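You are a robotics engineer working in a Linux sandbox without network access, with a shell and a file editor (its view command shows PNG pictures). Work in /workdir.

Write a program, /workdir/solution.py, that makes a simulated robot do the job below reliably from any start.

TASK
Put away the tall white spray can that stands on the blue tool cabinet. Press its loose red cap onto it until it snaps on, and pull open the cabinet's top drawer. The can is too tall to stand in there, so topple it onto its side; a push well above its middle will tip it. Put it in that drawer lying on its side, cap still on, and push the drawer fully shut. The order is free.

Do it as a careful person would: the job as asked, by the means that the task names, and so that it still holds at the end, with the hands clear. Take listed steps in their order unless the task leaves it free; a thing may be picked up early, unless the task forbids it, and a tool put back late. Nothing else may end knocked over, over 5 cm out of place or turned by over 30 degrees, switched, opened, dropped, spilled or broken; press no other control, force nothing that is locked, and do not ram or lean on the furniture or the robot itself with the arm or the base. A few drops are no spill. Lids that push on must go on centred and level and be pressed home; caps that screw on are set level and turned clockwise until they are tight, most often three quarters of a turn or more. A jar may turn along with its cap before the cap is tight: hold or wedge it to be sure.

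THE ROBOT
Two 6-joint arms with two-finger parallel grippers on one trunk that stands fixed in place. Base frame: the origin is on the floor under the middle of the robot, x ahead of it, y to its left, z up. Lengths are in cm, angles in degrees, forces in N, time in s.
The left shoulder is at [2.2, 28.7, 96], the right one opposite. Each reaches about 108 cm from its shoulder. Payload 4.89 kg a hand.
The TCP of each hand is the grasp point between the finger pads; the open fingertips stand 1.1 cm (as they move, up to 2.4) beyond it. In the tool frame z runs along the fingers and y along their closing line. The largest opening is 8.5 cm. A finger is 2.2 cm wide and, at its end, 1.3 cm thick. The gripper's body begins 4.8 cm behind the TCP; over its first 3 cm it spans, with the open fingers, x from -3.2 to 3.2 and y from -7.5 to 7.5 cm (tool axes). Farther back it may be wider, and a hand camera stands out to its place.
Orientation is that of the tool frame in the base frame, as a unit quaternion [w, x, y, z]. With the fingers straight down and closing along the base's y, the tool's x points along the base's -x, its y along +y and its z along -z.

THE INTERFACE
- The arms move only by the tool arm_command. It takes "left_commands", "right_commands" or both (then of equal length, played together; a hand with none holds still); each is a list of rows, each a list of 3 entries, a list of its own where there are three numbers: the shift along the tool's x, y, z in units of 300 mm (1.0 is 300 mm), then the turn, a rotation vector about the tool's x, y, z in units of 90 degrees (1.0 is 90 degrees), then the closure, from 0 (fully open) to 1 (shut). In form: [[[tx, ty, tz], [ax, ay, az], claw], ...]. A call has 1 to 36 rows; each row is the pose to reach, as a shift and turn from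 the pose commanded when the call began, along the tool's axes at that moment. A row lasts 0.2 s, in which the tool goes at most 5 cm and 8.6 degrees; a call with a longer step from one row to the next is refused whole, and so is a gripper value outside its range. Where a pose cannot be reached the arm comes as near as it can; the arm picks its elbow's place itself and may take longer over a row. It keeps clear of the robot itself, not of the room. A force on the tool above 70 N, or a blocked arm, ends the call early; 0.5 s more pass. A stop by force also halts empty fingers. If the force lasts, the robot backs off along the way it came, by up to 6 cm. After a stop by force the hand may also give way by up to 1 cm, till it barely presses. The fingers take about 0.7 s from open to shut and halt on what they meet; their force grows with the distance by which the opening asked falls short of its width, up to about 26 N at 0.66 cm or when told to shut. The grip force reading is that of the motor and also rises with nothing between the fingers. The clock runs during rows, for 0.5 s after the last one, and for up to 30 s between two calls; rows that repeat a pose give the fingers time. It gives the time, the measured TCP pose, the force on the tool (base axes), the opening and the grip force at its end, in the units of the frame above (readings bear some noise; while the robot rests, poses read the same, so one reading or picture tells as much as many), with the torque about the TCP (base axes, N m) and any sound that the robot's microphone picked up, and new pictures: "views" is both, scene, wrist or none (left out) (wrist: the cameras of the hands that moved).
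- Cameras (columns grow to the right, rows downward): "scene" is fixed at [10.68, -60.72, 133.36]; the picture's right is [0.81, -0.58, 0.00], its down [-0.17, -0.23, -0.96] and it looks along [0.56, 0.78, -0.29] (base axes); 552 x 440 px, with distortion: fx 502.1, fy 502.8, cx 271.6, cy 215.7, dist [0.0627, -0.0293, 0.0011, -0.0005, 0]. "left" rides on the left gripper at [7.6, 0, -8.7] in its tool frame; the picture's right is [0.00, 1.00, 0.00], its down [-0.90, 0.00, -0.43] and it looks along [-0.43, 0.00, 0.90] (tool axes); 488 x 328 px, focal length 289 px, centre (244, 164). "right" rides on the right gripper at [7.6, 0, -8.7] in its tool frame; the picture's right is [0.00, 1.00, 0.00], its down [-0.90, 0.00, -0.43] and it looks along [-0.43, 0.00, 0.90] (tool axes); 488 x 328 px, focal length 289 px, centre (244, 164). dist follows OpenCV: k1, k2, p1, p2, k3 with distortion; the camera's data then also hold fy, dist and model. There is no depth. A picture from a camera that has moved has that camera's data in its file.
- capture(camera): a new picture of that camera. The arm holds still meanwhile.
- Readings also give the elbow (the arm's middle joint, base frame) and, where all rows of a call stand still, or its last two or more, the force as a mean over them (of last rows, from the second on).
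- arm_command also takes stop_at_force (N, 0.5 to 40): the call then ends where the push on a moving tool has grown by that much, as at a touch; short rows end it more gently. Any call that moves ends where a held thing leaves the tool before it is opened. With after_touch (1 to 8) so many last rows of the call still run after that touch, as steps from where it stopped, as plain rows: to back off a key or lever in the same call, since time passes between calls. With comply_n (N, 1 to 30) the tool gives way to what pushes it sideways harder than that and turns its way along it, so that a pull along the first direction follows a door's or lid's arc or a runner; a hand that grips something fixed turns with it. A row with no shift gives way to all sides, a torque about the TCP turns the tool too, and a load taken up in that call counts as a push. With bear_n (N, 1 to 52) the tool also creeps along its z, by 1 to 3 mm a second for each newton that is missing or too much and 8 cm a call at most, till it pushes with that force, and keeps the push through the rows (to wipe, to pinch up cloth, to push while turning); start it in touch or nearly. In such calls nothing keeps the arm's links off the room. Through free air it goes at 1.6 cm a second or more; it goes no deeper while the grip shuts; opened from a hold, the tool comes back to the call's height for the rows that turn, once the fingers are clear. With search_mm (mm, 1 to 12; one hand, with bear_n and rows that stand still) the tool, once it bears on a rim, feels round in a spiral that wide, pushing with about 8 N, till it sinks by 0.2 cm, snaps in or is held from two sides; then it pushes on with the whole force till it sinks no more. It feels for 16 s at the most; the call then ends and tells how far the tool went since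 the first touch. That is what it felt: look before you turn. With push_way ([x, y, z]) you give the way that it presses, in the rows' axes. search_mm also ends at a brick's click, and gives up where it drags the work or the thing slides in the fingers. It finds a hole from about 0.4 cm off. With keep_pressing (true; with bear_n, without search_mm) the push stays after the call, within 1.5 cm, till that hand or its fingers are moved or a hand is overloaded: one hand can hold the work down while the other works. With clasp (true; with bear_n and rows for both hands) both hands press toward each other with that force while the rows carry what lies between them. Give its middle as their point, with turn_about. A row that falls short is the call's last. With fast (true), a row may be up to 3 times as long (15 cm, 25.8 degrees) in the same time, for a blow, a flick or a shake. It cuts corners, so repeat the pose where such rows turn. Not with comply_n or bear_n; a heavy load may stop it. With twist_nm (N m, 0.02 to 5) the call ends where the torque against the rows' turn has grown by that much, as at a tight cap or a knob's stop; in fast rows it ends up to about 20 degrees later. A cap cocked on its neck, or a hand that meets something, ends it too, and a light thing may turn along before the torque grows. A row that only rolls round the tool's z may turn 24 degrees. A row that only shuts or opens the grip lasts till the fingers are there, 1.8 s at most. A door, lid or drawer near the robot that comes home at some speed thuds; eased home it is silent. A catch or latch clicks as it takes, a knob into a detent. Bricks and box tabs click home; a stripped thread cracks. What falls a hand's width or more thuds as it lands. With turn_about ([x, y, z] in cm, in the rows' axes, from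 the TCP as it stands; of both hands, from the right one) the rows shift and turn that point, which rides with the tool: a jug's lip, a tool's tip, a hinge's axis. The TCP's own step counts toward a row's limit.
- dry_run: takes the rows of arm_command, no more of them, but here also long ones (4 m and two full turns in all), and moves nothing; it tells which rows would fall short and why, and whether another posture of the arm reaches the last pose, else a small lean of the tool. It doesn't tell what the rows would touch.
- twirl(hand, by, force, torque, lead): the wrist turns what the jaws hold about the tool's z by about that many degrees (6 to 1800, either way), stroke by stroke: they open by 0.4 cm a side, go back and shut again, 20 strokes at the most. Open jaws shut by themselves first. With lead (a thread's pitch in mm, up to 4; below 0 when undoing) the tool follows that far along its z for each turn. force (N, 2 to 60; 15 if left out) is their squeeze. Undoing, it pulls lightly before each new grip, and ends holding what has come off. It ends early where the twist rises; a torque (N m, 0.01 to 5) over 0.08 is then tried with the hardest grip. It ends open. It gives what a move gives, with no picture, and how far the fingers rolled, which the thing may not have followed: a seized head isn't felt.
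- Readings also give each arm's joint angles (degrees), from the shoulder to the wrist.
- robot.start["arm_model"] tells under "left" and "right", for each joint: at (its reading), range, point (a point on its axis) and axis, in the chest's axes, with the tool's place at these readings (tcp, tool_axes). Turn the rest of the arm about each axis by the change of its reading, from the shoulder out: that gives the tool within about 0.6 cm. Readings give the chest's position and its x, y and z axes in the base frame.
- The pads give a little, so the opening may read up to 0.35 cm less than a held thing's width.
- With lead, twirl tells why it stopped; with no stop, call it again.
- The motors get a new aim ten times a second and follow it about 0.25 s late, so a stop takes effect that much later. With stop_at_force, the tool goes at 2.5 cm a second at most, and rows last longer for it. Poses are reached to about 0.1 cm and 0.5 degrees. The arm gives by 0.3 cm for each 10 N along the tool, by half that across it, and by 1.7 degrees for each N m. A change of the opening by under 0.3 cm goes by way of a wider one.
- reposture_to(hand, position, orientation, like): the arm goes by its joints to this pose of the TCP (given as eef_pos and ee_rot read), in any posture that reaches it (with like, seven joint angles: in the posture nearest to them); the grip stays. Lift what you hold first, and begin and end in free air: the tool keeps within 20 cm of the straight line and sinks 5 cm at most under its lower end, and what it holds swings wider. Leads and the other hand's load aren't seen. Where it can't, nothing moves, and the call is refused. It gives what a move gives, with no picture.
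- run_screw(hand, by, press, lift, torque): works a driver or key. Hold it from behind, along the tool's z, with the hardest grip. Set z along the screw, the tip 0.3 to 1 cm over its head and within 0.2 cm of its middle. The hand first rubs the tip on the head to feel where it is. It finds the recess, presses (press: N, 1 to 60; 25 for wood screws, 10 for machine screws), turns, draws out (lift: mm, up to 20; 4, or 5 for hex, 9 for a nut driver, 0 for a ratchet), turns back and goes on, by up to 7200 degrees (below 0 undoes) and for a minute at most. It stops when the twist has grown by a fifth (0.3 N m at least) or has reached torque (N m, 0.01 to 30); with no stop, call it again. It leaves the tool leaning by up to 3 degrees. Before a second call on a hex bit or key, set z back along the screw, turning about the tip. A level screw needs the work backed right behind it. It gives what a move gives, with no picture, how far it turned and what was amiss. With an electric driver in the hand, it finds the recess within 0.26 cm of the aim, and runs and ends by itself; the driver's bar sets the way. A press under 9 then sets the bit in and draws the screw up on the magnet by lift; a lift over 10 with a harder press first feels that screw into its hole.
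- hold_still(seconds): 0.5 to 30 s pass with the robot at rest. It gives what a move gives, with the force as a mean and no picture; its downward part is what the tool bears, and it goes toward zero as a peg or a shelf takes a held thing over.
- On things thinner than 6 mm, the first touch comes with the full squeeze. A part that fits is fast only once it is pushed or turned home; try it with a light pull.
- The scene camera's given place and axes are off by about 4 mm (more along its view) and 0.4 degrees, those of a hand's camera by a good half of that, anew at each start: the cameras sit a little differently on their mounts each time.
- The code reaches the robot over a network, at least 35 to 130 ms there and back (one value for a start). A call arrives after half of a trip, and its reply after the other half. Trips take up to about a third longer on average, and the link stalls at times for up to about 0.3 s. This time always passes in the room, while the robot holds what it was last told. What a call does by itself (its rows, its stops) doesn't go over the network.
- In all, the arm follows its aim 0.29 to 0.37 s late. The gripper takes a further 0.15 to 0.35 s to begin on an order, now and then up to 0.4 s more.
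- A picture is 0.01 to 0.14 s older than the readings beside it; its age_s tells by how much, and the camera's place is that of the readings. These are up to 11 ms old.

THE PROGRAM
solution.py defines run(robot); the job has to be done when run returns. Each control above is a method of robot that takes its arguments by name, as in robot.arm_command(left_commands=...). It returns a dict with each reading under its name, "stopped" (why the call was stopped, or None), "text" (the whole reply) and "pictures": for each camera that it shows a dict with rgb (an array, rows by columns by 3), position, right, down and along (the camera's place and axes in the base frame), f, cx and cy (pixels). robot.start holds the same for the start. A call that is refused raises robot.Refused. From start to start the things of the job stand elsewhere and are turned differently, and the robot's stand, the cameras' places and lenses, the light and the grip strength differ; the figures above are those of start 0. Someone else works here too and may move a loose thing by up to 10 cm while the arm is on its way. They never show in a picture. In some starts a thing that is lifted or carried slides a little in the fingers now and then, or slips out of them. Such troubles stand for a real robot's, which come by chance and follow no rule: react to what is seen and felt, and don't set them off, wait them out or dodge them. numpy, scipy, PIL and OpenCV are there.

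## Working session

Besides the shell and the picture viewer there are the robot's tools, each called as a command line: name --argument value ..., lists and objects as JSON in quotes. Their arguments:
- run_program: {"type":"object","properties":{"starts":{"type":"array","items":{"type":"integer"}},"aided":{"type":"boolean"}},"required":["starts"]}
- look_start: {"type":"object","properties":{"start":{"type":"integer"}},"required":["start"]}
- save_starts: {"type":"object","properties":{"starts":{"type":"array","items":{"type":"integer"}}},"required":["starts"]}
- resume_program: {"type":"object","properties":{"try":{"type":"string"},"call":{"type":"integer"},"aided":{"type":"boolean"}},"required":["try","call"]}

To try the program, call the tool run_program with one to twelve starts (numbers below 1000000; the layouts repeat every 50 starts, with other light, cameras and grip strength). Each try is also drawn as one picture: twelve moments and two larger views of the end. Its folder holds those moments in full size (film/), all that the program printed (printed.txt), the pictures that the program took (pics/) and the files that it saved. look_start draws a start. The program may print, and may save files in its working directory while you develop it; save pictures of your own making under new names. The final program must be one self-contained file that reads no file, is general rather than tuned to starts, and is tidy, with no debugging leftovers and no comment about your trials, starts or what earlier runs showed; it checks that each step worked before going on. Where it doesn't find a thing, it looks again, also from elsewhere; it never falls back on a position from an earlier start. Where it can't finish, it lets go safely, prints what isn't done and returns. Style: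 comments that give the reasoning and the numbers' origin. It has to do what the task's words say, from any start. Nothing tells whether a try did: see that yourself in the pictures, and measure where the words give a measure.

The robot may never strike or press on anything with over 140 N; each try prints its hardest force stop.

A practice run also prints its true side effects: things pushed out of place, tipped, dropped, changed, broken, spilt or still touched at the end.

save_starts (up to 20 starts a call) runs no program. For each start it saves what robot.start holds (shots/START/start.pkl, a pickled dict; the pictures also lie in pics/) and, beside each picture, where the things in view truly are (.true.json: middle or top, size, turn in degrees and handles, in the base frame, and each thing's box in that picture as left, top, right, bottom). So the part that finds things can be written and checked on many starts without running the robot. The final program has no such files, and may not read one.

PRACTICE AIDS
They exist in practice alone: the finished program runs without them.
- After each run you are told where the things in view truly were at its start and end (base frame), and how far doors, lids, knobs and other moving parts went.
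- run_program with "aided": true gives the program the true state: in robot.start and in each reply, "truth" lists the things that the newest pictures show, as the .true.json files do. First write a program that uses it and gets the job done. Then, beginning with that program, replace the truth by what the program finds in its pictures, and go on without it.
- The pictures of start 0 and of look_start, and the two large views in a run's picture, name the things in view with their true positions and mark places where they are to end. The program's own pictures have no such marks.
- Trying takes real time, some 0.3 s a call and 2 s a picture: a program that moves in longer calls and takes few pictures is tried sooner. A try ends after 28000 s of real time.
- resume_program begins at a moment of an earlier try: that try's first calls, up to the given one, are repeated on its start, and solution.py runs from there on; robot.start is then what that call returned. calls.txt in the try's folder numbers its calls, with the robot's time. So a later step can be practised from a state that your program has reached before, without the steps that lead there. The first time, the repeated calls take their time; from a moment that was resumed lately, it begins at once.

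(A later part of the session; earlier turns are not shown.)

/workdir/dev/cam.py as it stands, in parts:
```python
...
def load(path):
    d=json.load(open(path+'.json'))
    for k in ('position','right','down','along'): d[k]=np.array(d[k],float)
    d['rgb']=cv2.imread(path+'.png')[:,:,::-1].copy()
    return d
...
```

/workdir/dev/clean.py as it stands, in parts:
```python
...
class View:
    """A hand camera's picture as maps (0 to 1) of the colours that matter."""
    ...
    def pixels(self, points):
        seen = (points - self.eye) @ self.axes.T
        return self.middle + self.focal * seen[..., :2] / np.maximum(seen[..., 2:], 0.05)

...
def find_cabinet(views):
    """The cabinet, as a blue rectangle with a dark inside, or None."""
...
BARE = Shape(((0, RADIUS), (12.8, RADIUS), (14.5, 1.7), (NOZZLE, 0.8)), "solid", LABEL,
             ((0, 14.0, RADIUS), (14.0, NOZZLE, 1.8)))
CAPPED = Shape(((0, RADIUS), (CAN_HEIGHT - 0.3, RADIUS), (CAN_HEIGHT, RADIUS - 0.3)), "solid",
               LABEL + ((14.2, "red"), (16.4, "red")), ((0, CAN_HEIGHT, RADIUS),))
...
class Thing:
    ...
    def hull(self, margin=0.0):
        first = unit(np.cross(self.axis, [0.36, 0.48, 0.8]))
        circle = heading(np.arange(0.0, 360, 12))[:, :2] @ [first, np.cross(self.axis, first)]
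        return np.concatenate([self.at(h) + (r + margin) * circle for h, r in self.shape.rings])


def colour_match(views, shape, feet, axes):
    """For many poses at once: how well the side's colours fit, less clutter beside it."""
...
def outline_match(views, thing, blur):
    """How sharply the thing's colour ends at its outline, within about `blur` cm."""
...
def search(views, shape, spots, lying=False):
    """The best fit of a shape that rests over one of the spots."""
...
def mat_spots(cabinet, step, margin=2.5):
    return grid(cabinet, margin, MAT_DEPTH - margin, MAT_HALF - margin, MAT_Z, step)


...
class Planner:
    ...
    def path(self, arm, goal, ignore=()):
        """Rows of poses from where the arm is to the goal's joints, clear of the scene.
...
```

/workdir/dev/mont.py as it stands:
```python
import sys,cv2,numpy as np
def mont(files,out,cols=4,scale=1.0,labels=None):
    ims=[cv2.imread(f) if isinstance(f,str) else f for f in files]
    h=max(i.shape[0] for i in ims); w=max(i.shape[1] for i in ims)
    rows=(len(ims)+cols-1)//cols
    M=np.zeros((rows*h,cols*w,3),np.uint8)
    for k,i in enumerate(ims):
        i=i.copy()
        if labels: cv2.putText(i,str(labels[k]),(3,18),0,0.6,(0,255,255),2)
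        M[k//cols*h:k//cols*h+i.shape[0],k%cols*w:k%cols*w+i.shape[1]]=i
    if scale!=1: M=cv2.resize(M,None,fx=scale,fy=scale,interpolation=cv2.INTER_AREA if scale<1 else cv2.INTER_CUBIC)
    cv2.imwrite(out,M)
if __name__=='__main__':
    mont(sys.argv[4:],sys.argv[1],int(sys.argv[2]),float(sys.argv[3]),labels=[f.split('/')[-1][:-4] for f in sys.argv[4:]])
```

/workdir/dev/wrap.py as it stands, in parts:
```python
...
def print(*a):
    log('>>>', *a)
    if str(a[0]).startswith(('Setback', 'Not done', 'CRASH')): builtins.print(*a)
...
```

```bash
cd /workdir && cat src/p5_job.py; cat dev/wrap.py dev/build.sh dev/show.sh
```

```text
# ---------------------------------------------------------------------------- the job

YAWS = np.arange(-180, 180, 15)
HANDLE_WIDTH = 5.5      # opening on the way to the handle: 1.5 cm to spare above and below
LEAST_DRAWN = 21.0      # the open hand is 15 cm wide and the drawer's front 2 cm thick


def upright_grips(thing, height, tilts):
    """Grips on a standing thing. A slight tilt is best: the camera then sees beneath it."""
    return [(thing.at(height), tool_axes(yaw, tilt), abs(tilt - 15) / 50)
            for yaw, tilt in product(YAWS, tilts)]


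def lying_grips(thing):
    """Grips across a lying can at its balance point; a lean is only for reach or room."""
    tcp = thing.at(BALANCE) - 0.3 * UP
    return [(tcp, turn(thing.axis, lean) @ tool_axes(yaw_of(thing.axis) + about, tilt),
             (abs(tilt) + 2 * abs(lean)) / 40)
            for about, tilt, lean in product((0, 180), (0, 10, -10, 20, -20), (0, 12, -12))]


class Job:
    def __init__(self, robot):
        self.robot = robot
        self.arms = [Arm(robot, hand) for hand in HANDS]
        self.plan = Planner(self.arms)
        self.can = self.cap = None
        self.snapped = self.stowed = self.shut = False

    @property
    def cabinet(self):
        return self.plan.cabinet

    # Getting about.

    def travel(self, arm, pose, ignore=()):
        joints, usable = arm.solve(*pose, arm.flipped)
        if not usable:
            raise Setback(f"a pose is out of the {arm.hand} arm's reach")
        arm.move(self.plan.path(arm, joints, ignore))
        if np.linalg.norm(arm.pose[0] - pose[0]) > 0.4:
            arm.move([pose])

    def go_home(self, arm):
        if arm.flipped:
            self.flip_wrist(arm, arm.home)
        arm.width = OPEN
        if abs(arm.joints - arm.home).max() > 2:
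            arm.move(self.plan.path(arm, arm.home))

    def flip_wrist(self, arm, goal):
        """Change between the usual wrist posture and the flipped one, on the way to the goal.

        A level hand at the handle needs the flipped one: in the usual one the forearm would
        dip onto the robot's platform. The change is made high up in front of the cabinet.
        """
        options = []
        for x, y, z, yaw, roll in product((30, 38), (8, 16), (122, 130), (0, 25), (90, -90)):
            spot = np.array([x, y, z]) * arm.mirror
            level, usable = arm.solve(spot, tool_axes(-yaw * arm.mirror[1], 90) @ turn(UP, roll), True)
            flipped_end = arm.joints if arm.flipped else goal
            if usable and level[5] * flipped_end[5] > 0:
                sweep = np.linspace(arm.home, level, 20)
                room = min(self.plan.clearance(arm, sweep, OPEN).min(), 3 * AMPLE)
                options.append((room - abs(level - flipped_end).max() / 50, room, level))
        for _, room, level in sorted(options, key=lambda option: -option[0])[:5]:
            if room < ENOUGH:
                continue
            try:
                if arm.flipped:
                    arm.move(self.plan.path(arm, level))
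                arm.reposture(arm.home if arm.flipped else level)
                return
            except self.robot.Refused:
                continue
        raise Setback(f"the {arm.hand} wrist cannot change its posture")

    # Looking.

    def locate_cabinet(self):
        """Look ahead with both hands, from above the height of anything on the cabinet."""
        views = []
        for yaw, tilt in ((0, 14), (0, 0), (25, 20), (-25, 20)):
            for arm in self.arms:
                self.travel(arm, (np.array([46.0, 16.0, 136.0]) * arm.mirror, tool_axes(yaw, tilt)))
            views += [arm.look() for arm in self.arms]
            self.plan.cabinet = find_cabinet(views)
            if self.cabinet:
                break
        else:
            raise Setback("the cabinet was not found")
        self.recognise(views)
        # Each arm waits as far to its side as the room allows, looking at the mat.
        for arm in self.arms:
            spots = np.array([(38, y, 137.0) for y in (30, 26, 22, 18)]) * arm.mirror
            centre = self.cabinet.place(MAT_DEPTH / 2, 6 * arm.mirror[1], MAT_Z)
            tools = np.array([tool_axes(yaw_of(centre - spot), 22) for spot in spots])
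            joints, _ = arm.solve(spots, tools)
            room = self.plan.clearance(arm, joints, OPEN)
            arm.home = joints[np.minimum(room, AMPLE).argmax()]

    def recognise(self, views):
        """Find the can, the cap if it is loose, the dish and the bottle on the mat."""
        fine, coarse = mat_spots(self.cabinet, 1.0), mat_spots(self.cabinet, 1.5)
        found = []

        def take(*candidates):
            nonlocal views
            thing = max(candidates, key=lambda candidate: candidate.score)
            if thing.score < SURE:
                return None
            found.append(thing)
            views = [view.without([thing]) for view in views]
            return thing

        self.can = take(*(search(views, shape, coarse if lying else fine, lying)
                          for shape, lying in product((BARE, CAPPED), (False, True))))
        capped = self.can is not None and self.can.shape is CAPPED
        self.cap = None if capped else take(search(views, CAP, fine))
        others = [take(search(views, shape, fine)) for shape in (DISH, BOTTLE)]
        # A bystander that is hidden just now is kept where it was seen last.
        found += [old for old in self.plan.things
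                  if old.shape in (DISH, BOTTLE) and old.shape not in [t.shape for t in found]]
        self.plan.things = found
        return self.can is not None and (capped or self.cap is not None) and all(others)

    def survey(self):
        """Look over the mat from both homes, and from nearer places if something is missing."""
        for arm in self.arms:
            self.go_home(arm)
        views = [arm.look() for arm in self.arms]
        if self.recognise(views):
            return
        for v, arm in ((-10, self.arms[0]), (10, self.arms[1])):
            target = self.cabinet.place(MAT_DEPTH / 2, v, MAT_Z)
            for distance in (22, 30, 38, 46):
                toward = unit((target - [0, 0.3 * arm.base[1], 0]) * [1, 1, 0])
                pose = (target - distance * toward + 36 * UP,
                        tool_axes(yaw_of(toward), 0.8 * distance - 6))
                if self.plan.rate(arm, [(pose[0][None], pose[1][None])], OPEN)[0] > 0:
                    self.travel(arm, pose)
                    views.append(arm.look())
                    self.go_home(arm)
                    break
            if self.recognise(views):
                return

    def look_into_drawer(self, arm):
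        """A view straight down on the drawer's middle."""
        yaw = self.cabinet.yaw
        tools = np.array([tool_axes(yaw + about, -20) for about in (0, 30, -30)] * 3)
        tcps = self.cabinet.place(2 - self.cabinet.drawn / 2, 0, np.repeat([132, 126, 120], 3))
        scores = self.plan.rate(arm, [(tcps, tools)], OPEN) - np.arange(9) / 2
        if scores.max() == -np.inf:
            raise Setback("there is no place from which to look into the drawer")
        arm.width = OPEN
        self.travel(arm, (tcps[scores.argmax()], tools[scores.argmax()]))
        return arm.look()

    def look_again(self, arm, thing):
        """Refit the thing from close by; someone may have moved it meanwhile."""
        found = find_again(arm.look(), thing, self.plan.things)
        if found is None:
            raise Setback("a thing is not where it was seen")
        return found

    # Handling.

    def pick(self, arm, thing, pose):
        """Take the thing with the planned grip, corrected by a last look, and lift it clear."""
        tcp, tool = pose
        self.travel(arm, (tcp - STAND_OFF * tool[:, 2], tool))
        found = self.look_again(arm, thing)
        spin = np.eye(3) if thing.upright else turn(UP, yaw_of(found.axis) - yaw_of(thing.axis))
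        tcp, tool = found.middle + spin @ (tcp - thing.middle), spin @ tool
        arm.move([(tcp - STAND_OFF * tool[:, 2], tool)])
        if arm.move([(tcp, tool)], 1.0, touch=6):
            raise Setback("the fingers met something on the way to their grip")
        arm.jaws(0.0)
        if abs(arm.opening - 2 * RADIUS) > 0.6:
            raise Setback(f"the grip is {arm.opening:.1f} cm wide, not {2 * RADIUS:.1f}")
        # The closing jaws have centred the thing between them.
        found.foot = found.foot - tool[:, 1] * ((found.middle - arm.pose[0]) @ tool[:, 1])
        arm.note_load(found)
        arm.source = arm.aim
        self.plan.things.remove(thing)
        arm.shift(2.5 * UP, 1.5)

    def set_down(self, arm, pose):
        """Bring the load over the pose, lower it till it touches, let go and back out."""
        tcp, tool = pose
        self.travel(arm, (tcp + 2.5 * UP, tool))
        if not arm.shift(-4.5 * UP, 0.4, touch=4):
            raise Setback("nothing took the load where it was to be set down")
        self.release(arm)

    def release(self, arm):
        if arm.load is not None:
            self.plan.things.append(arm.held())
        arm.load = None
        arm.jaws(OPEN)
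        arm.shift(-STAND_OFF * arm.aim[1][:, 2], 2.5)

    def move_can(self, spots, costs):
        """Stand the can on one of the spots; a capped can is held by its cap."""
        can = self.can
        # As deep as the palm allows, which begins 4.8 cm behind the TCP.
        height = CAN_HEIGHT - 2.6 if can.shape is CAPPED else NOZZLE - 4.2
        carry = self.plan.carry(can, upright_grips(can, height, (0, 15, 25, 35, 45)),
                                spots + can.shape.length / 2 * UP, costs)
        if carry is None:
            raise Setback("the can cannot be moved to a better place")
        self.pick(carry.arm, can, carry.pick)
        self.set_down(carry.arm, carry.place)
        print("The can is moved to a place with more room.")

    def roomy_spots(self, thing):
        """Places on the mat for the thing, with costs: far from other things, near the arms."""
        spots = mat_spots(self.cabinet, 3.0, 7.0)
        room = np.minimum(self.plan.free_ground(spots, [thing]), 12)
        reach = np.min([np.linalg.norm(spots - arm.base, axis=1) for arm in self.arms], axis=0)
        costs = (12 - room) / 3 + np.maximum(reach - 68, 0) / 6
        best = np.argsort(costs)[:6]
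        return spots[best], costs[best]

    # The steps.

    def plan_capping(self, grips, cap, arms=None):
        seat = self.can.at(SEAT + CAP_HEIGHT / 2)
        # The cap comes down from 1.5 cm over the nozzle.
        return self.plan.carry(cap, grips, seat[None], np.zeros(1), [self.can],
                               NOZZLE - SEAT + 1.5, arms)

    def fit_cap(self):
        # Held 3 cm over its edge, the cap reaches below the fingertips.
        carry = self.plan_capping(upright_grips(self.cap, 3.0, (0, 15, 25, 35, 42)), self.cap)
        if carry is None or carry.score < 0.5:
            self.move_can(*self.roomy_spots(self.can))
            return
        arm, (tcp, tool) = carry.arm, carry.place
        self.pick(arm, self.cap, carry.pick)
        self.travel(arm, (tcp + (NOZZLE - SEAT + 1.5) * UP, tool))
        view = arm.look()
        cap = fit_held(view, arm.held(), arm.pose[1])
        if cap.score < SURE:
            raise Setback("the cap is not seen in the fingers")
        arm.note_load(cap)
        can = find_again(view.without([cap]), self.can, self.plan.things)
        if can is None:
            raise Setback("the can is not where it was seen")
        # Level the cap if it has turned in the fingers, and centre it over the can.
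        lean = math.degrees(math.asin(np.cross(cap.axis, UP) @ tool[:, 1]))
        tool = turn(tool[:, 1], lean if abs(lean) > 5 else 0) @ tool
        arm.move([(can.at(NOZZLE + 1.0) - tool @ arm.load.foot, tool)], 1.5)
        self.press_cap(arm, NOZZLE + 1.0 - SEAT)

    def press_cap(self, arm, height):
        """Press the held cap home from so far above its seat. The dome centres it."""
        bottom = arm.aim[0] - (height + 1.5) * UP
        for force in (22, 32):      # it snaps at about 15 N
            arm.move([(bottom, arm.aim[1])], 0.3, touch=force)
            self.snapped = arm.heard("snap")
            if self.snapped:
                break
        else:
            # No sound: a light pull tells, since the can weighs 2.7 N and the cap next to nothing.
            arm.shift(1.5 * UP, 0.5)
            self.snapped = arm.weigh() > 1.5
            arm.shift(-3 * UP, 0.3, touch=4)
        arm.load = None
        self.release(arm)
        if not self.snapped:
            raise Setback("the cap did not snap on")
        print("The cap is snapped on.")

    def open_drawer(self):
        """Pinch the handle from above and below with a level hand, and pull."""
        cabinet, options = self.cabinet, []
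        outward = -cabinet.axes[:, 0]
        choices = list(product((-10, 0, 10), range(-40, 41, 10), (90, -90)))
        tools = np.array([tool_axes(cabinet.yaw + yaw, 90) @ turn(UP, roll) for _, yaw, roll in choices])
        # With the TCP at the lip the tips stay 0.7 cm short of the drawer's face.
        tcps = cabinet.place(LIP_U - 0.1 - cabinet.drawn, np.array([c[0] for c in choices]), LIP_Z)
        costs = np.array([abs(v) / 20 + abs(yaw) / 30 for v, yaw, _ in choices])
        shut = Cabinet(cabinet.origin, cabinet.yaw)
        for arm, drawn in product(self.arms, (26, 24, 22)):
            pull = drawn - cabinet.drawn
            stages = [(tcps + k * outward, tools) for k in (5, pull / 2 + 5, pull, pull + 4)]
            stages.append((tcps + (pull + 4) * outward + 10 * UP, tools))
            scores = self.plan.rate(arm, stages, HANDLE_WIDTH, flipped=True, cabinet=shut) - costs
            options.append((scores.max() + drawn / 4, arm, pull, scores.argmax()))
        score, arm, pull, k = max(options, key=lambda option: option[0])
        if score == -np.inf:
            raise Setback("neither hand can reach the drawer's handle")
        tcp, tool = tcps[k], tools[k]
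        self.flip_wrist(arm, arm.solve(tcp, tool, True)[0])
        arm.width = HANDLE_WIDTH
        self.travel(arm, (tcp + 5 * outward, tool))
        try:
            if arm.move([(tcp, tool)], 1.0, touch=8):
                raise Setback("the fingers met something at the handle")
            arm.jaws(0.0)
            if abs(arm.opening - LIP_HEIGHT) > 0.6:
                raise Setback("the handle is not between the fingers")
            # The catch yields at 10 N; more than 30 would be forcing it.
            stuck = arm.shift(pull * outward, 1.0, touch=30)
            cabinet.drawn += (arm.pose[0] - tcp) @ outward
            if stuck or abs(arm.opening - LIP_HEIGHT) > 0.6:
                raise Setback("the drawer did not follow the pull")
        finally:
            arm.jaws(HANDLE_WIDTH)
            arm.shift(4 * outward, 2.0)
        self.go_home(arm)
        self.check_drawer(arm)
        print(f"The drawer is open by {cabinet.drawn:.0f} cm.")

    def check_drawer(self, arm):
        view = self.look_into_drawer(arm)
        drawn = measure_drawer(view, self.cabinet)
        if drawn is not None and abs(drawn - self.cabinet.drawn) > 1.0:
            self.cabinet.drawn = max(drawn, 0.0)
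        return view

    def topple(self):
        can = self.can
        score, arm, way, tool = self.plan.push(can, can.foot)
        if score < 2.0:
            spots = mat_spots(self.cabinet, 4.0, 6.0)
            spots = spots[self.plan.free_ground(spots, [can]) > RADIUS + 2.5]
            spans = np.linalg.norm(spots - can.foot, axis=1)
            better = []
            for i in np.argsort(spans):
                gain = self.plan.push(can, spots[i])[0]
                if gain > max(score + 1.0, 0.5):
                    better.append((spans[i] / 40 + AMPLE - gain, i))
                if sum(cost < 2.0 for cost, _ in better) >= 3:
                    break
            if better:
                costs, picked = zip(*sorted(better)[:4])
                self.move_can(spots[list(picked)], np.array(costs))
                return
        if arm is None:
            raise Setback("there is no room to topple the can")
        self.travel(arm, (push_poses(can.foot, way, tool)[0], tool))
        above, start, end = push_poses(self.look_again(arm, can).foot, way, tool)
        arm.width = PUSH_WIDTH
        arm.move([(above, tool)] * 4)       # the fingers close before they go down
        blocked = arm.move([(start, tool)], 1.0, touch=5) or arm.move([(end, tool)], 0.5, touch=8)
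        if blocked:
            raise Setback("the push met more resistance than the can offers")
        self.plan.things.remove(can)
        arm.shift(3 * UP)
        print("The can is pushed over.")

    def stow(self):
        cabinet, can = self.cabinet, self.can
        # Midway between the drawer's front panel and the cabinet's face.
        across = np.array([0, -7, 7, -14, 14])
        spots = cabinet.place(FRONT_U + 1.0 - cabinet.drawn / 2, across, DRAWER_Z + RADIUS)
        carry = self.plan.carry(can, lying_grips(can), spots, abs(across) / 30, rise=14.0)
        if carry is None:
            raise Setback("the lying can cannot be taken to the drawer")
        self.pick(carry.arm, can, carry.pick)
        self.set_down(carry.arm, carry.place)
        if not self.check_stowed(carry.arm):
            raise Setback("the can is not seen lying in the drawer with its cap on")
        print("The can lies in the drawer with its cap on.")

    def check_stowed(self, arm):
        view = self.check_drawer(arm)
        spots = grid(self.cabinet, 2 - self.cabinet.drawn, 3, DRAWER_HALF - 2, DRAWER_Z, 1.5)
        can = max((search([view], shape, spots, True) for shape in (CAPPED, BARE)),
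                  key=lambda thing: thing.score)
        self.stowed = can.shape is CAPPED and can.score > SURE
        return self.stowed

    def shut_drawer(self):
        """Push on the handle with the shut fingers until the drawer stands against its stop."""
        cabinet, options = self.cabinet, []
        inward = cabinet.axes[:, 0]
        choices = list(product((-12, -6, 0, 6, 12), (10, 20, 30)))
        tools = np.array([tool_axes(cabinet.yaw, tilt) for _, tilt in choices])
        # The fingertips' leading edge meets the middle of the lip.
        edges = tip_reach(0) * tools[..., 2] - 1.1 * tools[..., 0]
        ends = cabinet.place(LIP_U, np.array([v for v, _ in choices]), LIP_Z - 0.2) - edges
        starts = ends - (cabinet.drawn + 3.0) * inward
        costs = np.array([abs(v) / 20 + tilt / 40 for v, tilt in choices])
        shut = Cabinet(cabinet.origin, cabinet.yaw)
        for arm in self.arms:
            stages = [(p, tools) for p in (starts + 8 * UP, starts, (starts + ends) / 2, ends - 3 * inward)]
            scores = self.plan.rate(arm, stages, 0.0, cabinet=shut) - costs
            options.append((scores.max(), arm, scores.argmax()))
        score, arm, k = max(options, key=lambda option: option[0])
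        if score == -np.inf:
            raise Setback("neither hand can push the drawer")
        arm.width = 0.0
        self.travel(arm, (starts[k] + 8 * UP, tools[k]))
        if arm.move([(starts[k], tools[k])], 1.0, touch=6):
            raise Setback("the fingers met something in front of the drawer")
        # The drawer runs at under 4 N and draws itself in over the last 1.5 cm.
        touched = arm.move([(ends[k] + 1.5 * inward, tools[k])], 1.0, touch=12)
        cabinet.drawn = max((ends[k] - arm.pose[0]) @ inward, 0.0)
        arm.shift(-4 * inward, 2.0)
        arm.shift(8 * UP)
        self.check_drawer(arm)
        self.shut = touched and cabinet.drawn < 1.0
        if not self.shut:
            self.stowed = False
            raise Setback(f"the drawer still stands out by {cabinet.drawn:.1f} cm")
        print("The drawer is shut.")

    def next_step(self):
        """Look at how things stand and do what is next."""
        if self.cabinet is None:
            self.locate_cabinet()
        if self.stowed:
            for arm in self.arms:
                self.go_home(arm)
            self.shut_drawer()
            return
        if self.snapped and self.cabinet.drawn < LEAST_DRAWN:
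            for arm in self.arms:
                self.go_home(arm)
            self.open_drawer()
            return
        self.survey()
        if self.can is None:
            if not (self.cabinet.drawn > 5 and self.check_stowed(self.arms[0])):
                raise Setback("the can is not found")
        elif self.can.shape is BARE:
            self.snapped = False
            if self.cap is None:
                raise Setback("the cap is not found")
            self.fit_cap()
        elif self.can.upright:
            self.topple()
        else:
            self.stow()

    def let_go(self):
        """After a setback: put a load back where it came from, and back the hands out."""
        for arm in self.arms:
            if arm.load is not None:
                self.set_down(arm, arm.source)
            elif arm.pose[0][2] < MAT_Z + CAN_HEIGHT and not arm.flipped:
                if arm.width == 0.0 and arm.opening > 1.0:
                    arm.jaws(OPEN)
                arm.shift(-5 * arm.aim[1][:, 2], 2.0)

    def left_to_do(self):
        steps = (("snapping the cap on", self.snapped), ("laying the can in the drawer", self.stowed),
                 ("shutting the drawer", self.shut))
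        return [step for step, done in steps if not done]


def run(robot):
    job = Job(robot)
    setbacks = 0
    for _ in range(30):
        try:
            job.next_step()
        except (Setback, robot.Refused) as trouble:
            print("Setback:", trouble)
            setbacks += 1
            job.let_go()
        if job.shut or setbacks >= 8:
            break
    for arm in job.arms:
        if arm.home is not None:
            job.go_home(arm)
    undone = job.left_to_do()
    print("Not done: " + ", ".join(undone) + "." if undone else "The can is put away.")


# ======== development wrapper (not part of the final program) ========
import pickle, time, traceback, builtins
_LOG = open('log.txt', 'w')
def log(*a):
    builtins.print(*a, file=_LOG, flush=True)
def print(*a):
    log('>>>', *a)
    if str(a[0]).startswith(('Setback', 'Not done', 'CRASH')): builtins.print(*a)
def _tr(L):
    out = []
    for t in L.get('truth', []):
        if 'can' in t['name'] or t.get('size', [0])[0] == 6.6: out.append(f"{t['name'][-3:]}{t['centre']}t{t['tilt']}")
        elif t['name'].startswith('top') and t['now']: out.append(f"dr{t['now']}")
    return ' '.join(out)
class _Rec:
    def __init__(s, r): s._r = r; s.n = 0; s.pics = []
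    def __getattr__(s, k):
        f = getattr(s._r, k)
        if k in ('start', 'Refused'): return f
        def g(**kw):
            s.n += 1
            try: L = f(**kw)
            except s._r.Refused as e:
                log(s.n, k, 'REFUSED', e); raise
            h = kw.get('hand') or kw.get('camera') or ('left' if 'left_commands' in kw else 'right')
            if k == 'capture': log(s.n, 'capture', h, _tr(L)); return L
            extra = [l[:150] for l in L['text'].split('\n') if not l.startswith(('t:', 'left', 'right', 'chest', 'pictures')) and 'as much as was asked' not in l]
            log(s.n, k[:3], h[0], len(kw.get(h + '_commands', [])), 't', L['t'], L[h + '_eef_pos'], 'F', L[h + '_contact_force'], 'w', L[h + '_opening'], 'TOUCH' if L['stopped'] else '', kw.get('stop_at_force', ''), extra or '', _tr(L))
            return L
        return g
def _desc(t):
    if t is None: return 'None'
    nm = [k for k in ('BARE', 'CAPPED', 'CAP', 'DISH', 'BOTTLE') if globals()[k] is t.shape][0]
    return f"{nm}{np.round(t.middle, 1).tolist()}" + ('' if t.axis[2] > 0.999 else f"ax{np.round(t.axis, 2).tolist()}") + f"s{t.score:.2f}"
def _hook(owner, name, fmt):
    f = owner[name] if isinstance(owner, dict) else getattr(owner, name)
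    def g(*a, **k):
        t0 = time.process_time(); r = f(*a, **k); m = fmt(r, *a)
        if m: log('   ', name, m, f'({time.process_time() - t0:.1f}s)')
        return r
    if isinstance(owner, dict): owner[name] = g
    else: setattr(owner, name, g)
_hook(Job, 'recognise', lambda r, j, *a: f"{r} " + ' '.join(_desc(t) for t in j.plan.things))
_hook(globals(), 'find_cabinet', lambda r, *a: str(r))
_hook(globals(), 'find_again', lambda r, v, t, *a: _desc(t) + ' -> ' + _desc(r))
_hook(globals(), 'fit_held', lambda r, v, t, *a: _desc(t) + ' -> ' + _desc(r))
_hook(globals(), 'measure_drawer', lambda r, v, c: f'{r} vs {c.drawn:.2f}')
_hook(Planner, 'carry', lambda r, *a: 'None' if r is None else f"{r.score:.1f} {r.arm.hand} pick {np.round(r.pick[0], 1)} z{np.round(r.pick[1][:, 2], 2)} place {np.round(r.place[0], 1)} z{np.round(r.place[1][:, 2], 2)}")
_hook(Planner, 'push', lambda r, p, can, foot: foot is can.foot and f"{r[0]:.1f} {r[1] and r[1].hand} {r[2]}")
_PICS = []
_Vinit = View.__init__
def _vi(self, picture, tcp, tool, opening):
    _PICS.append((picture, tcp, tool, opening)); _Vinit(self, picture, tcp, tool, opening)
View.__init__ = _vi
_run = run
def run(robot):
    try: _run(_Rec(robot))
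    except Exception:
        print('CRASH', traceback.format_exc())
    pickle.dump(_PICS, open('views.pkl', 'wb'))
#!/bin/bash
cd /workdir; cat src/p1_head.py src/p2_see.py src/p3_arm.py src/p4_plan.py src/p5_job.py > dev/clean.py
if [ "$1" = final ]; then cp dev/clean.py solution.py; else cat dev/clean.py dev/wrap.py $1 > solution.py; fi
python3 -m py_compile solution.py
#!/bin/bash
D=$(ls -d runs/* | tail -1); echo $D; sed 's/ q \[[^]]*\]//' $D/log.txt | cut -c1-${W:-200}; python3 dev/mont.py dev/m1.png ${C:-4} ${S:-0.7} $(ls $D/pics/*.png | grep -v /000_)
```

run_program --starts '[2]' --aided true

```text
start 2: the program ran to its end; ended at 284 s after 107 calls; force stops 0; side effects: none; picture: runs/011_start2/film.png
truly, at the start (base frame, cm): penetrating oil can middle [63.0, -1.9, 104.1], turned -166.0 degrees; top tool cabinet drawer middle [66.5, -3.0, 87.2], slid to 0.0 (shut 0.0, open 37.5); lid middle [70.4, 13.2, 117.5], turned -78.0 degrees; lid middle [60.0, -15.8, 98.3], turned 90.0 degrees; motor oil bottle middle [70.4, 13.2, 107.1], turned -78.0 degrees
truly, at the end (base frame, cm): penetrating oil can middle [71.1, -3.7, 99.3], turned -105.0 degrees; top tool cabinet drawer middle [40.7, -3.0, 87.2], slid to 25.84 (shut 0.0, open 37.5); lid middle [70.4, 13.2, 117.5], turned -78.0 degrees
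truly, parts that move: top tool cabinet drawer slides from 0 (shut) to 375 (open) mm: 0 at the start, 0 to 258.4 on the way, 258.4 at the end; second tool cabinet drawer slides from 0 (shut) to 375 (open) mm: 0 at the start, 0 to 0 on the way, 0 at the end; third tool cabinet drawer slides from 0 (shut) to 375 (open) mm: 0 at the start, 0 to 0 on the way, 0 at the end; fourth tool cabinet drawer slides from 0 (shut) to 375 (open) mm: 0 at the start, 0 to 0 on the way, 0 at the end
Setback: the cap is not found
Setback: the cap is not found
Setback: the cap is not found
Setback: the cap is not found
Setback: the cap is not found
Setback: the cap is not found
Setback: the cap is not found
Setback: the cap is not found
Not done: snapping the cap on, laying the can in the drawer, shutting the drawer.
```

```bash
cd /workdir && W=220 S=0.5 C=6 dev/show.sh | head -120
```

```text
runs/011_start2
1 arm r 4 t 1.5 [45.93, -16.21, 135.88] F [-0.2, 0.1, -0.7] w 8.51    can[63.0, -1.9, 104.1]t0 lid[60.0, -15.8, 98.3]t0
2 arm l 4 t 3.1 [46.02, 15.99, 136.12] F [-0.1, -1.1, -0.8] w 8.52    can[63.0, -1.9, 104.1]t0 lid[60.0, -15.8, 98.3]t0
3 capture right can[63.0, -1.9, 104.1]t0 lid[60.0, -15.8, 98.3]t0
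4 capture left can[63.0, -1.9, 104.1]t0 lid[60.0, -15.8, 98.3]t0
    find_cabinet Cabinet(origin=array([54.04657768, -2.78547268,  0.        ]), yaw=-0.4792544491905917, drawn=0.0) (1.9s)
    recognise True BARE[62.8, -1.8, 104.1]s0.75 CAP[60.3, -15.9, 98.3]s0.80 DISH[69.8, -27.8, 98.1]s0.78 BOTTLE[70.6, 13.3, 107.3]s0.78 (1.7s)
5 arm r 5 t 8.8 [37.83, -30.01, 137.12] F [-0.7, 0.4, -0.4] w 8.51    can[63.0, -1.9, 104.1]t0
6 arm l 5 t 10.7 [37.89, 30.04, 136.96] F [-0.2, -0.6, 0.4] w 8.52    can[63.0, -1.9, 104.1]t0
7 capture right can[63.0, -1.9, 104.1]t0
8 capture left can[63.0, -1.9, 104.1]t0
    recognise True BARE[63.0, -1.8, 104.1]s0.70 CAP[60.4, -16.1, 98.3]s0.77 DISH[69.8, -28.1, 98.1]s0.69 BOTTLE[70.8, 13.1, 107.3]s0.72 (2.4s)
    carry 3.2 left pick [ 60.4 -16.1  99. ] z[ 0.25 -0.07 -0.97] place [ 63.   -1.8 112. ] z[ 0.25 -0.07 -0.97] (0.3s)
9 arm l 18 t 18.2 [58.27, -15.49, 107.79] F [0.1, 0.1, 0.4] w 8.52    can[63.0, -1.9, 104.1]t0 lid[60.0, -15.8, 98.3]t0
10 capture left can[63.0, -1.9, 104.1]t0 lid[60.0, -15.8, 98.3]t0
    find_again CAP[60.4, -16.1, 98.3]s0.77 -> CAP[60.2, -15.9, 98.3]s0.98 (0.0s)
11 arm l 1 t 19.3 [58.0, -15.28, 107.71] F [0.7, -0.2, 1.0] w 8.52    can[63.0, -1.9, 104.1]t0 lid[60.0, -15.8, 98.3]t0
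12 arm l 9 t 23.6 [60.24, -15.96, 99.11] F [0.3, -1.2, 0.4] w 8.52  6  can[63.0, -1.9, 104.1]t0 lid[60.0, -15.8, 98.3]t0
13 arm l 1 t 25.7 [60.24, -15.96, 99.14] F [-0.3, -0.5, -0.1] w 6.53    can[63.0, -1.9, 104.1]t0 lid[60.0, -15.9, 98.3]t0
14 arm l 2 t 26.8 [60.26, -15.94, 101.63] F [0.3, 0.0, -0.1] w 6.53    can[63.0, -1.9, 104.1]t0 lid[60.0, -15.9, 100.8]t0
15 arm l 19 t 31.4 [63.06, -1.78, 116.85] F [0.8, 0.4, -0.2] w 6.53    can[63.0, -1.9, 104.1]t0 lid[62.8, -1.7, 116.0]t0
16 capture left can[63.0, -1.9, 104.1]t0 lid[62.8, -1.7, 116.0]t0
    fit_held CAP[63.0, -1.8, 116.0]s0.00 -> CAP[63.0, -1.8, 116.0]s0.83 (0.0s)
    find_again BARE[63.0, -1.8, 104.1]s0.70 -> BARE[63.2, -2.0, 104.1]s0.83 (0.0s)
17 arm l 1 t 32.6 [63.32, -2.05, 116.43] F [0.1, -0.9, -0.2] w 6.53    can[63.0, -1.9, 104.1]t0 lid[63.1, -2.0, 115.6]t0
18 arm l 20 t 37.3 [63.24, -1.98, 112.15] F [-0.2, -1.3, 0.4] w 6.53 TOUCH 22 ['heard: snap'] can[63.0, -1.9, 104.1]t0 lid[63.0, -1.9, 111.3]t0
19 arm l 1 t 38.8 [63.25, -1.99, 112.15] F [-0.5, 0.1, 0.4] w 8.52    can[63.0, -1.9, 104.1]t0 lid[63.0, -1.9, 111.3]t0
20 arm l 4 t 40.3 [61.12, -1.48, 120.82] F [0.7, 0.7, 0.0] w 8.52    can[63.0, -1.9, 104.1]t0 lid[63.0, -1.9, 111.3]t0
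>>> The cap is snapped on.
21 arm l 11 t 43.4 [38.28, 29.68, 137.26] F [0.2, -0.3, -0.5] w 8.52    can[63.0, -1.9, 104.1]t0
22 rep r 0 t 48.0 [38.04, -8.02, 122.01] F [0.0, 0.3, -0.6] w 8.51    can[63.0, -1.9, 104.1]t0 lid[63.0, -1.9, 111.3]t0
23 arm r 8 t 50.4 [44.65, -2.63, 91.73] F [0.2, 0.0, -0.4] w 5.51    can[63.0, -1.9, 104.1]t0 lid[63.0, -1.9, 111.3]t0
24 arm r 6 t 53.1 [49.7, -2.83, 91.64] F [0.4, 0.0, 0.0] w 5.51  8  can[63.0, -1.9, 104.1]t0 lid[63.0, -1.9, 111.3]t0
25 arm r 1 t 54.6 [49.68, -2.83, 91.61] F [-0.1, 0.5, 0.2] w 2.38    can[63.0, -1.9, 104.1]t0 dr0.01 lid[63.0, -1.9, 111.3]t0
26 arm r 26 t 65.8 [23.77, -2.77, 91.61] F [2.5, -9.3, 6.9] w 2.38  30  can[63.0, -1.9, 104.1]t0 dr25.82 lid[63.0, -1.9, 111.3]t0
27 arm r 1 t 67.7 [23.75, -2.77, 91.61] F [0.1, 0.2, -0.3] w 5.52    can[63.0, -1.9, 104.1]t0 dr25.84 lid[63.0, -1.9, 111.3]t0
28 arm r 2 t 68.8 [19.63, -2.39, 91.66] F [-0.1, -0.7, 0.0] w 5.52    can[63.0, -1.9, 104.1]t0 dr25.84
29 arm r 10 t 71.7 [37.93, -8.04, 122.08] F [-0.2, -0.1, -1.0] w 5.52    can[63.0, -1.9, 104.1]t0 dr25.84 lid[63.0, -1.9, 111.3]t0
30 rep r 0 t 76.0 [37.99, -30.01, 137.04] F [0.2, 0.6, 0.3] w 5.52    can[63.0, -1.9, 104.1]t0 dr25.84
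31 arm r 8 t 78.6 [43.06, -2.78, 131.85] F [0.8, 0.2, 0.6] w 8.5    can[63.0, -1.9, 104.1]t0 dr25.84 lid[63.0, -1.9, 111.3]t0
32 capture right can[63.0, -1.9, 104.1]t0 dr25.84 lid[63.0, -1.9, 111.3]t0
    measure_drawer 25.800000000000026 vs 25.88 (0.0s)
>>> The drawer is open by 26 cm.
33 arm r 8 t 81.2 [38.01, -29.78, 136.95] F [-0.1, 0.3, -0.5] w 8.5    can[63.0, -1.9, 104.1]t0 dr25.84
34 capture right can[63.0, -1.9, 104.1]t0 dr25.84
35 capture left can[63.0, -1.9, 104.1]t0 dr25.84
    recognise True CAPPED[62.9, -1.9, 104.8]s0.75 DISH[69.7, -28.1, 98.1]s0.75 BOTTLE[70.8, 13.0, 107.3]s0.71 (3.4s)
    push 3.2 right [ 0.93969262 -0.34202014  0.        ] (0.3s)
36 arm r 11 t 88.4 [57.04, 0.35, 118.87] F [0.5, 0.5, 0.9] w 8.5    can[63.0, -1.9, 104.1]t0 dr25.84 lid[63.0, -1.9, 111.3]t0
37 capture right can[63.0, -1.9, 104.1]t0 dr25.84 lid[63.0, -1.9, 111.3]t0
    find_again CAPPED[62.9, -1.9, 104.8]s0.75 -> CAPPED[62.5, -1.8, 104.8]s0.90 (0.0s)
38 arm r 4 t 90.7 [56.63, 0.25, 118.78] F [0.2, 0.3, 0.8] w 2.48    can[63.0, -1.9, 104.1]t0 dr25.84 lid[63.0, -1.9, 111.3]t0
39 arm r 6 t 93.8 [56.69, 0.24, 112.83] F [-0.9, 0.7, 0.1] w 2.48  5  can[63.0, -1.9, 104.1]t0 dr25.84 lid[63.0, -1.9, 111.3]t0
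40 arm r 21 t 98.7 [66.54, -3.42, 112.97] F [0.0, 0.0, -0.2] w 2.48  8 ['heard: thud'] can[71.1, -3.7, 99.3]t90 dr25.84 lid[78.0, -5.7, 99.3]t90
41 arm r 1 t 99.6 [66.63, -3.53, 115.95] F [-0.9, 0.6, -0.5] w 2.48    can[71.1, -3.7, 99.3]t90 dr25.84 lid[78.0, -5.7, 99.3]t90
>>> The can is pushed over.
42 arm r 11 t 102.7 [37.98, -30.02, 137.0] F [0.9, -0.8, 0.0] w 8.47    can[71.1, -3.7, 99.3]t90 dr25.84
43 capture right can[71.1, -3.7, 99.3]t90 dr25.84
44 capture left can[71.1, -3.7, 99.3]t90 dr25.84
    recognise False BARE[71.7, -4.4, 99.3]ax[-0.96, 0.28, 0.0]s0.78 DISH[69.7, -28.1, 98.1]s0.74 BOTTLE[70.8, 13.0, 107.3]s0.68 (2.9s)
45 arm r 6 t 108.2 [53.99, -12.73, 131.97] F [-0.3, -0.7, -0.4] w 8.47    can[71.1, -3.7, 99.3]t90 dr25.84 lid[78.0, -5.7, 99.3]t90
46 capture right can[71.1, -3.7, 99.3]t90 dr25.84 lid[78.0, -5.7, 99.3]t90
47 arm r 6 t 110.6 [37.98, -29.96, 136.98] F [-0.5, -0.1, -0.6] w 8.47    can[71.1, -3.7, 99.3]t90 dr25.84
    recognise False BARE[71.8, -4.3, 99.3]ax[-0.96, 0.28, 0.0]s0.80 DISH[69.7, -27.9, 98.1]s0.74 BOTTLE[69.8, 13.0, 107.3]s0.63 (4.8s)
48 arm l 7 t 117.8 [53.81, 8.69, 131.95] F [-0.1, -0.1, -0.5] w 8.52    can[71.1, -3.7, 99.3]t90 dr25.84 lid[78.0, -5.7, 99.3]t90
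49 capture left can[71.1, -3.7, 99.3]t90 dr25.84 lid[78.0, -5.7, 99.3]t90
50 arm l 7 t 120.2 [37.95, 30.33, 137.12] F [-0.4, -0.8, -0.4] w 8.52    can[71.1, -3.7, 99.3]t90 dr25.84
    recognise False BARE[71.8, -4.2, 99.3]ax[-0.96, 0.28, 0.0]s0.77 DISH[69.7, -27.9, 98.1]s0.70 BOTTLE[70.7, 13.2, 107.3]s0.76 (5.9s)
>>> Setback: the cap is not found
51 capture right can[71.1, -3.7, 99.3]t90 dr25.84
52 capture left can[71.1, -3.7, 99.3]t90 dr25.84
    recognise False BARE[71.8, -4.4, 99.3]ax[-0.96, 0.28, 0.0]s0.77 DISH[69.7, -28.1, 98.1]s0.74 BOTTLE[70.8, 13.1, 107.3]s0.70 (2.8s)
53 arm r 6 t 131.3 [53.6, -12.91, 131.91] F [0.0, 0.2, 0.5] w 8.47    can[71.1, -3.7, 99.3]t90 dr25.84 lid[78.0, -5.7, 99.3]t90
54 capture right can[71.1, -3.7, 99.3]t90 dr25.84 lid[78.0, -5.7, 99.3]t90
55 arm r 6 t 133.5 [37.72, -29.98, 137.04] F [0.1, 0.6, -0.6] w 8.47    can[71.1, -3.7, 99.3]t90 dr25.84
    recognise False BARE[71.7, -4.2, 99.3]ax[-0.96, 0.28, 0.0]s0.79 DISH[69.7, -27.9, 98.1]s0.74 BOTTLE[69.8, 13.0, 107.3]s0.66 (3.9s)
56 arm l 7 t 139.9 [54.07, 8.74, 131.79] F [0.2, 0.1, 0.4] w 8.52    can[71.1, -3.7, 99.3]t90 dr25.84 lid[78.0, -5.7, 99.3]t90
57 capture left can[71.1, -3.7, 99.3]t90 dr25.84 lid[78.0, -5.7, 99.3]t90
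58 arm l 7 t 142.5 [37.86, 30.14, 137.05] F [0.1, -0.6, 0.3] w 8.52    can[71.1, -3.7, 99.3]t90 dr25.84
    recognise False BARE[71.9, -4.2, 99.3]ax[-0.96, 0.28, 0.0]s0.77 DISH[69.8, -27.9, 98.1]s0.70 BOTTLE[70.7, 13.2, 107.3]s0.77 (5.0s)
>>> Setback: the cap is not found
59 capture right can[71.1, -3.7, 99.3]t90 dr25.84
60 capture left can[71.1, -3.7, 99.3]t90 dr25.84
    recognise False BARE[71.8, -4.4, 99.3]ax[-0.96, 0.28, 0.0]s0.78 DISH[69.7, -28.1, 98.1]s0.71 BOTTLE[70.7, 13.1, 107.3]s0.73 (2.8s)
61 arm r 6 t 152.7 [53.6, -13.01, 131.84] F [-0.1, -0.6, 0.3] w 8.47    can[71.1, -3.7, 99.3]t90 dr25.84 lid[78.0, -5.7, 99.3]t90
62 capture right can[71.1, -3.7, 99.3]t90 dr25.84 lid[78.0, -5.7, 99.3]t90
63 arm r 6 t 154.9 [37.7, -30.19, 136.92] F [1.0, 0.0, 0.2] w 8.47    can[71.1, -3.7, 99.3]t90 dr25.84
    recognise False BARE[71.8, -4.3, 99.3]ax[-0.96, 0.28, 0.0]s0.80 DISH[69.7, -27.9, 98.1]s0.73 BOTTLE[69.8, 13.0, 107.3]s0.66 (4.5s)
64 arm l 7 t 161.7 [53.82, 8.77, 131.92] F [0.0, -0.3, 0.8] w 8.52    can[71.1, -3.7, 99.3]t90 dr25.84 lid[78.0, -5.7, 99.3]t90
65 capture left can[71.1, -3.7, 99.3]t90 dr25.84 lid[78.0, -5.7, 99.3]t90
66 arm l 7 t 164.4 [37.78, 30.1, 137.13] F [0.6, -0.3, -0.1] w 8.52    can[71.1, -3.7, 99.3]t90 dr25.84
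    recognise False BARE[71.8, -4.2, 99.3]ax[-0.96, 0.28, 0.0]s0.78 DISH[69.7, -27.9, 98.1]s0.70 BOTTLE[70.7, 13.2, 107.3]s0.77 (5.0s)
>>> Setback: the cap is not found
67 capture right can[71.1, -3.7, 99.3]t90 dr25.84
68 capture left can[71.1, -3.7, 99.3]t90 dr25.84
    recognise False BARE[71.8, -4.4, 99.3]ax[-0.96, 0.27, 0.0]s0.78 DISH[69.8, -28.1, 98.1]s0.73 BOTTLE[70.8, 13.0, 107.3]s0.70 (2.3s)
69 arm r 6 t 174.8 [53.57, -12.91, 131.94] F [-0.2, 0.5, 0.4] w 8.47    can[71.1, -3.7, 99.3]t90 dr25.84 lid[78.0, -5.7, 99.3]t90
70 capture right can[71.1, -3.7, 99.3]t90 dr25.84 lid[78.0, -5.7, 99.3]t90
71 arm r 6 t 177.9 [37.96, -29.99, 137.0] F [0.7, -0.1, 0.8] w 8.47    can[71.1, -3.7, 99.3]t90 dr25.84
    recognise False BARE[71.7, -4.2, 99.3]ax[-0.96, 0.28, 0.0]s0.80 DISH[69.7, -27.9, 98.1]s0.73 BOTTLE[69.8, 13.0, 107.3]s0.67 (4.2s)
72 arm l 7 t 184.5 [53.79, 8.64, 131.85] F [-0.3, -0.3, -0.5] w 8.52    can[71.1, -3.7, 99.3]t90 dr25.84 lid[78.0, -5.7, 99.3]t90
73 capture left can[71.1, -3.7, 99.3]t90 dr25.84 lid[78.0, -5.7, 99.3]t90
74 arm l 7 t 187.0 [37.93, 30.33, 136.88] F [0.2, -0.2, -0.5] w 8.52    can[71.1, -3.7, 99.3]t90 dr25.84
    recognise False BARE[71.7, -4.2, 99.3]ax[-0.96, 0.28, 0.0]s0.77 DISH[69.8, -27.9, 98.1]s0.69 BOTTLE[70.7, 13.2, 107.3]s0.76 (5.5s)
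>>> Setback: the cap is not found
75 capture right can[71.1, -3.7, 99.3]t90 dr25.84
76 capture left can[71.1, -3.7, 99.3]t90 dr25.84
    recognise False BARE[71.8, -4.4, 99.3]ax[-0.96, 0.28, 0.0]s0.78 DISH[69.7, -28.1, 98.1]s0.71 BOTTLE[70.8, 13.1, 107.3]s0.70 (2.3s)
77 arm r 6 t 197.2 [53.9, -12.87, 131.84] F [-0.1, 0.2, 0.1] w 8.47    can[71.1, -3.7, 99.3]t90 dr25.84 lid[78.0, -5.7, 99.3]t90
78 capture right can[71.1, -3.7, 99.3]t90 dr25.84 lid[78.0, -5.7, 99.3]t90
79 arm r 6 t 199.7 [38.16, -30.03, 136.81] F [0.4, -0.4, 1.6] w 8.47    can[71.1, -3.7, 99.3]t90 dr25.84
    recognise False BARE[71.8, -4.3, 99.3]ax[-0.96, 0.28, 0.0]s0.80 DISH[69.7, -27.9, 98.1]s0.72 BOTTLE[69.8, 13.0, 107.3]s0.61 (4.6s)
80 arm l 7 t 206.5 [53.76, 8.76, 131.79] F [-0.3, -0.2, 0.5] w 8.52    can[71.1, -3.7, 99.3]t90 dr25.84 lid[78.0, -5.7, 99.3]t90
81 capture left can[71.1, -3.7, 99.3]t90 dr25.84 lid[78.0, -5.7, 99.3]t90
82 arm l 7 t 209.0 [37.78, 30.29, 137.08] F [0.2, -0.1, 0.4] w 8.52    can[71.1, -3.7, 99.3]t90 dr25.84
    recognise False BARE[72.2, -4.3, 99.3]ax[-0.96, 0.27, 0.0]s0.76 DISH[69.8, -27.9, 98.1]s0.68 BOTTLE[70.7, 13.2, 107.3]s0.76 (6.0s)
>>> Setback: the cap is not found
83 capture right can[71.1, -3.7, 99.3]t90 dr25.84
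84 capture left can[71.1, -3.7, 99.3]t90 dr25.84
    recognise False BARE[71.9, -4.5, 99.3]ax[-0.96, 0.27, 0.0]s0.77 DISH[69.8, -28.1, 98.1]s0.72 BOTTLE[70.8, 13.0, 107.3]s0.69 (2.7s)
```

View /workdir/runs/011_start2/film.png

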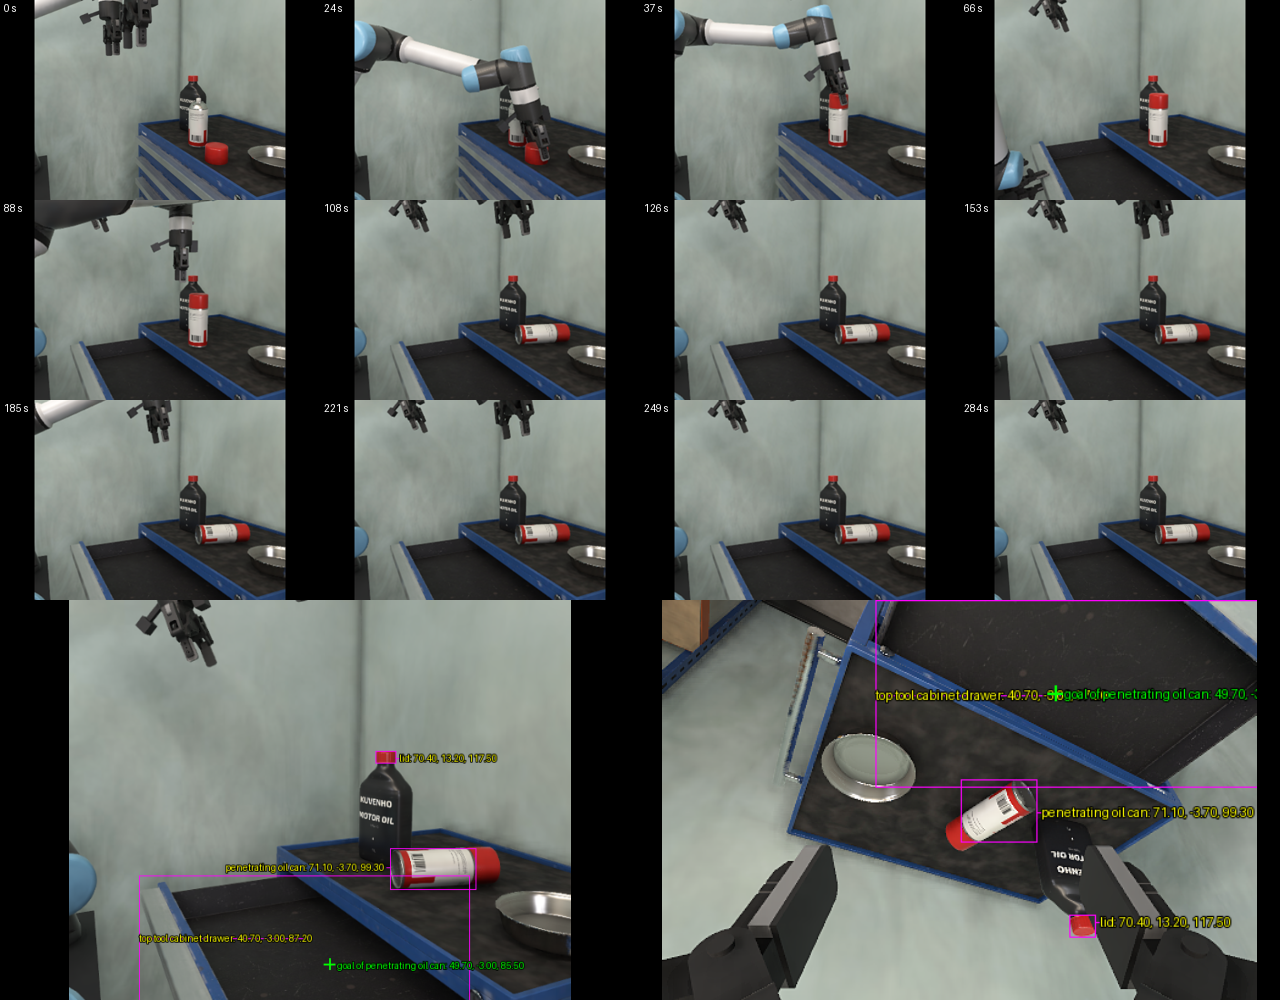

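```bash
cd /workdir && cat > dev/vt.py <<'EOF'
import sys, pickle, glob
sys.path.insert(0,'/workdir/dev')
from clean import *
import clean
def views_of(run):
    d = glob.glob(f'/workdir/runs/{run}*')[0]
    P = pickle.load(open(d+'/views.pkl','rb'))
    V = []
    for p in P:
        v = View(*p); v.rgb = p[0]['rgb']; V.append(v)
    return V
def desc(t):
    if t is None: return 'None'
    nm = [k for k in ('BARE','CAPPED','CAP','DISH','BOTTLE') if getattr(clean,k) is t.shape][0]
    return f"{nm}{np.round(t.middle,1).tolist()}"+('' if t.axis[2]>0.999 else f"ax{np.round(t.axis,2).tolist()}")+f"s{t.score:.2f}"
def draw(views, things, out='/workdir/dev/m1.png', maps=(), S=1.3, cols=2):
    ims=[]
    for v in views:
        im = cv2.resize(np.ascontiguousarray(v.rgb[...,::-1]),None,fx=S,fy=S,interpolation=cv2.INTER_CUBIC)
        for t,c in zip(things,[(0,255,0),(255,0,255),(0,255,255),(255,255,0),(255,128,0),(0,128,255)]*3):
            if t is None: continue
            h=cv2.convexHull(((v.pixels(t.hull())+0.5)*S-0.5).astype(np.float32))
            cv2.polylines(im,[np.rint(h*8).astype(np.int32)],True,c,1,cv2.LINE_AA,3)
        ims.append(im)
        if maps:
            m=np.dstack([v.maps['blue']+v.maps['pale'],v.maps['pale'],v.maps['red']+v.maps['pale']])*255*(0.4+0.6*v.clear[...,None])+40*(1-v.clear[...,None])*[0,1,0]
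            ims.append(cv2.resize(np.clip(m,0,255).astype(np.uint8),None,fx=S,fy=S))
    while len(ims)%cols: ims.append(ims[0]*0)
    cv2.imwrite(out,np.vstack([np.hstack(ims[i:i+cols]) for i in range(0,len(ims),cols)]))
EOF
python3 - <<'EOF'
import sys; sys.path.insert(0,'/workdir/dev')
from vt import *
V=views_of('011')
print(len(V))
cab=find_cabinet(V[:2])
vs=V[10:12]
T=[search(vs,s,mat_spots(cab,1.5),True) for s in (BARE,CAPPED)]
for t in T: print(desc(t), outline_match(vs,t,0.4), colour_match(vs,t.shape,t.foot[None],t.axis[None]))
draw(vs,T,maps=1)
EOF
```

```text
42
BARE[71.7, -4.4, 99.3]ax[-0.96, 0.28, 0.0]s0.78 0.5963934 [0.9589388]
CAPPED[72.3, -4.6, 99.3]ax[0.97, -0.26, 0.0]s0.71 0.58432317 [0.8393469]
```

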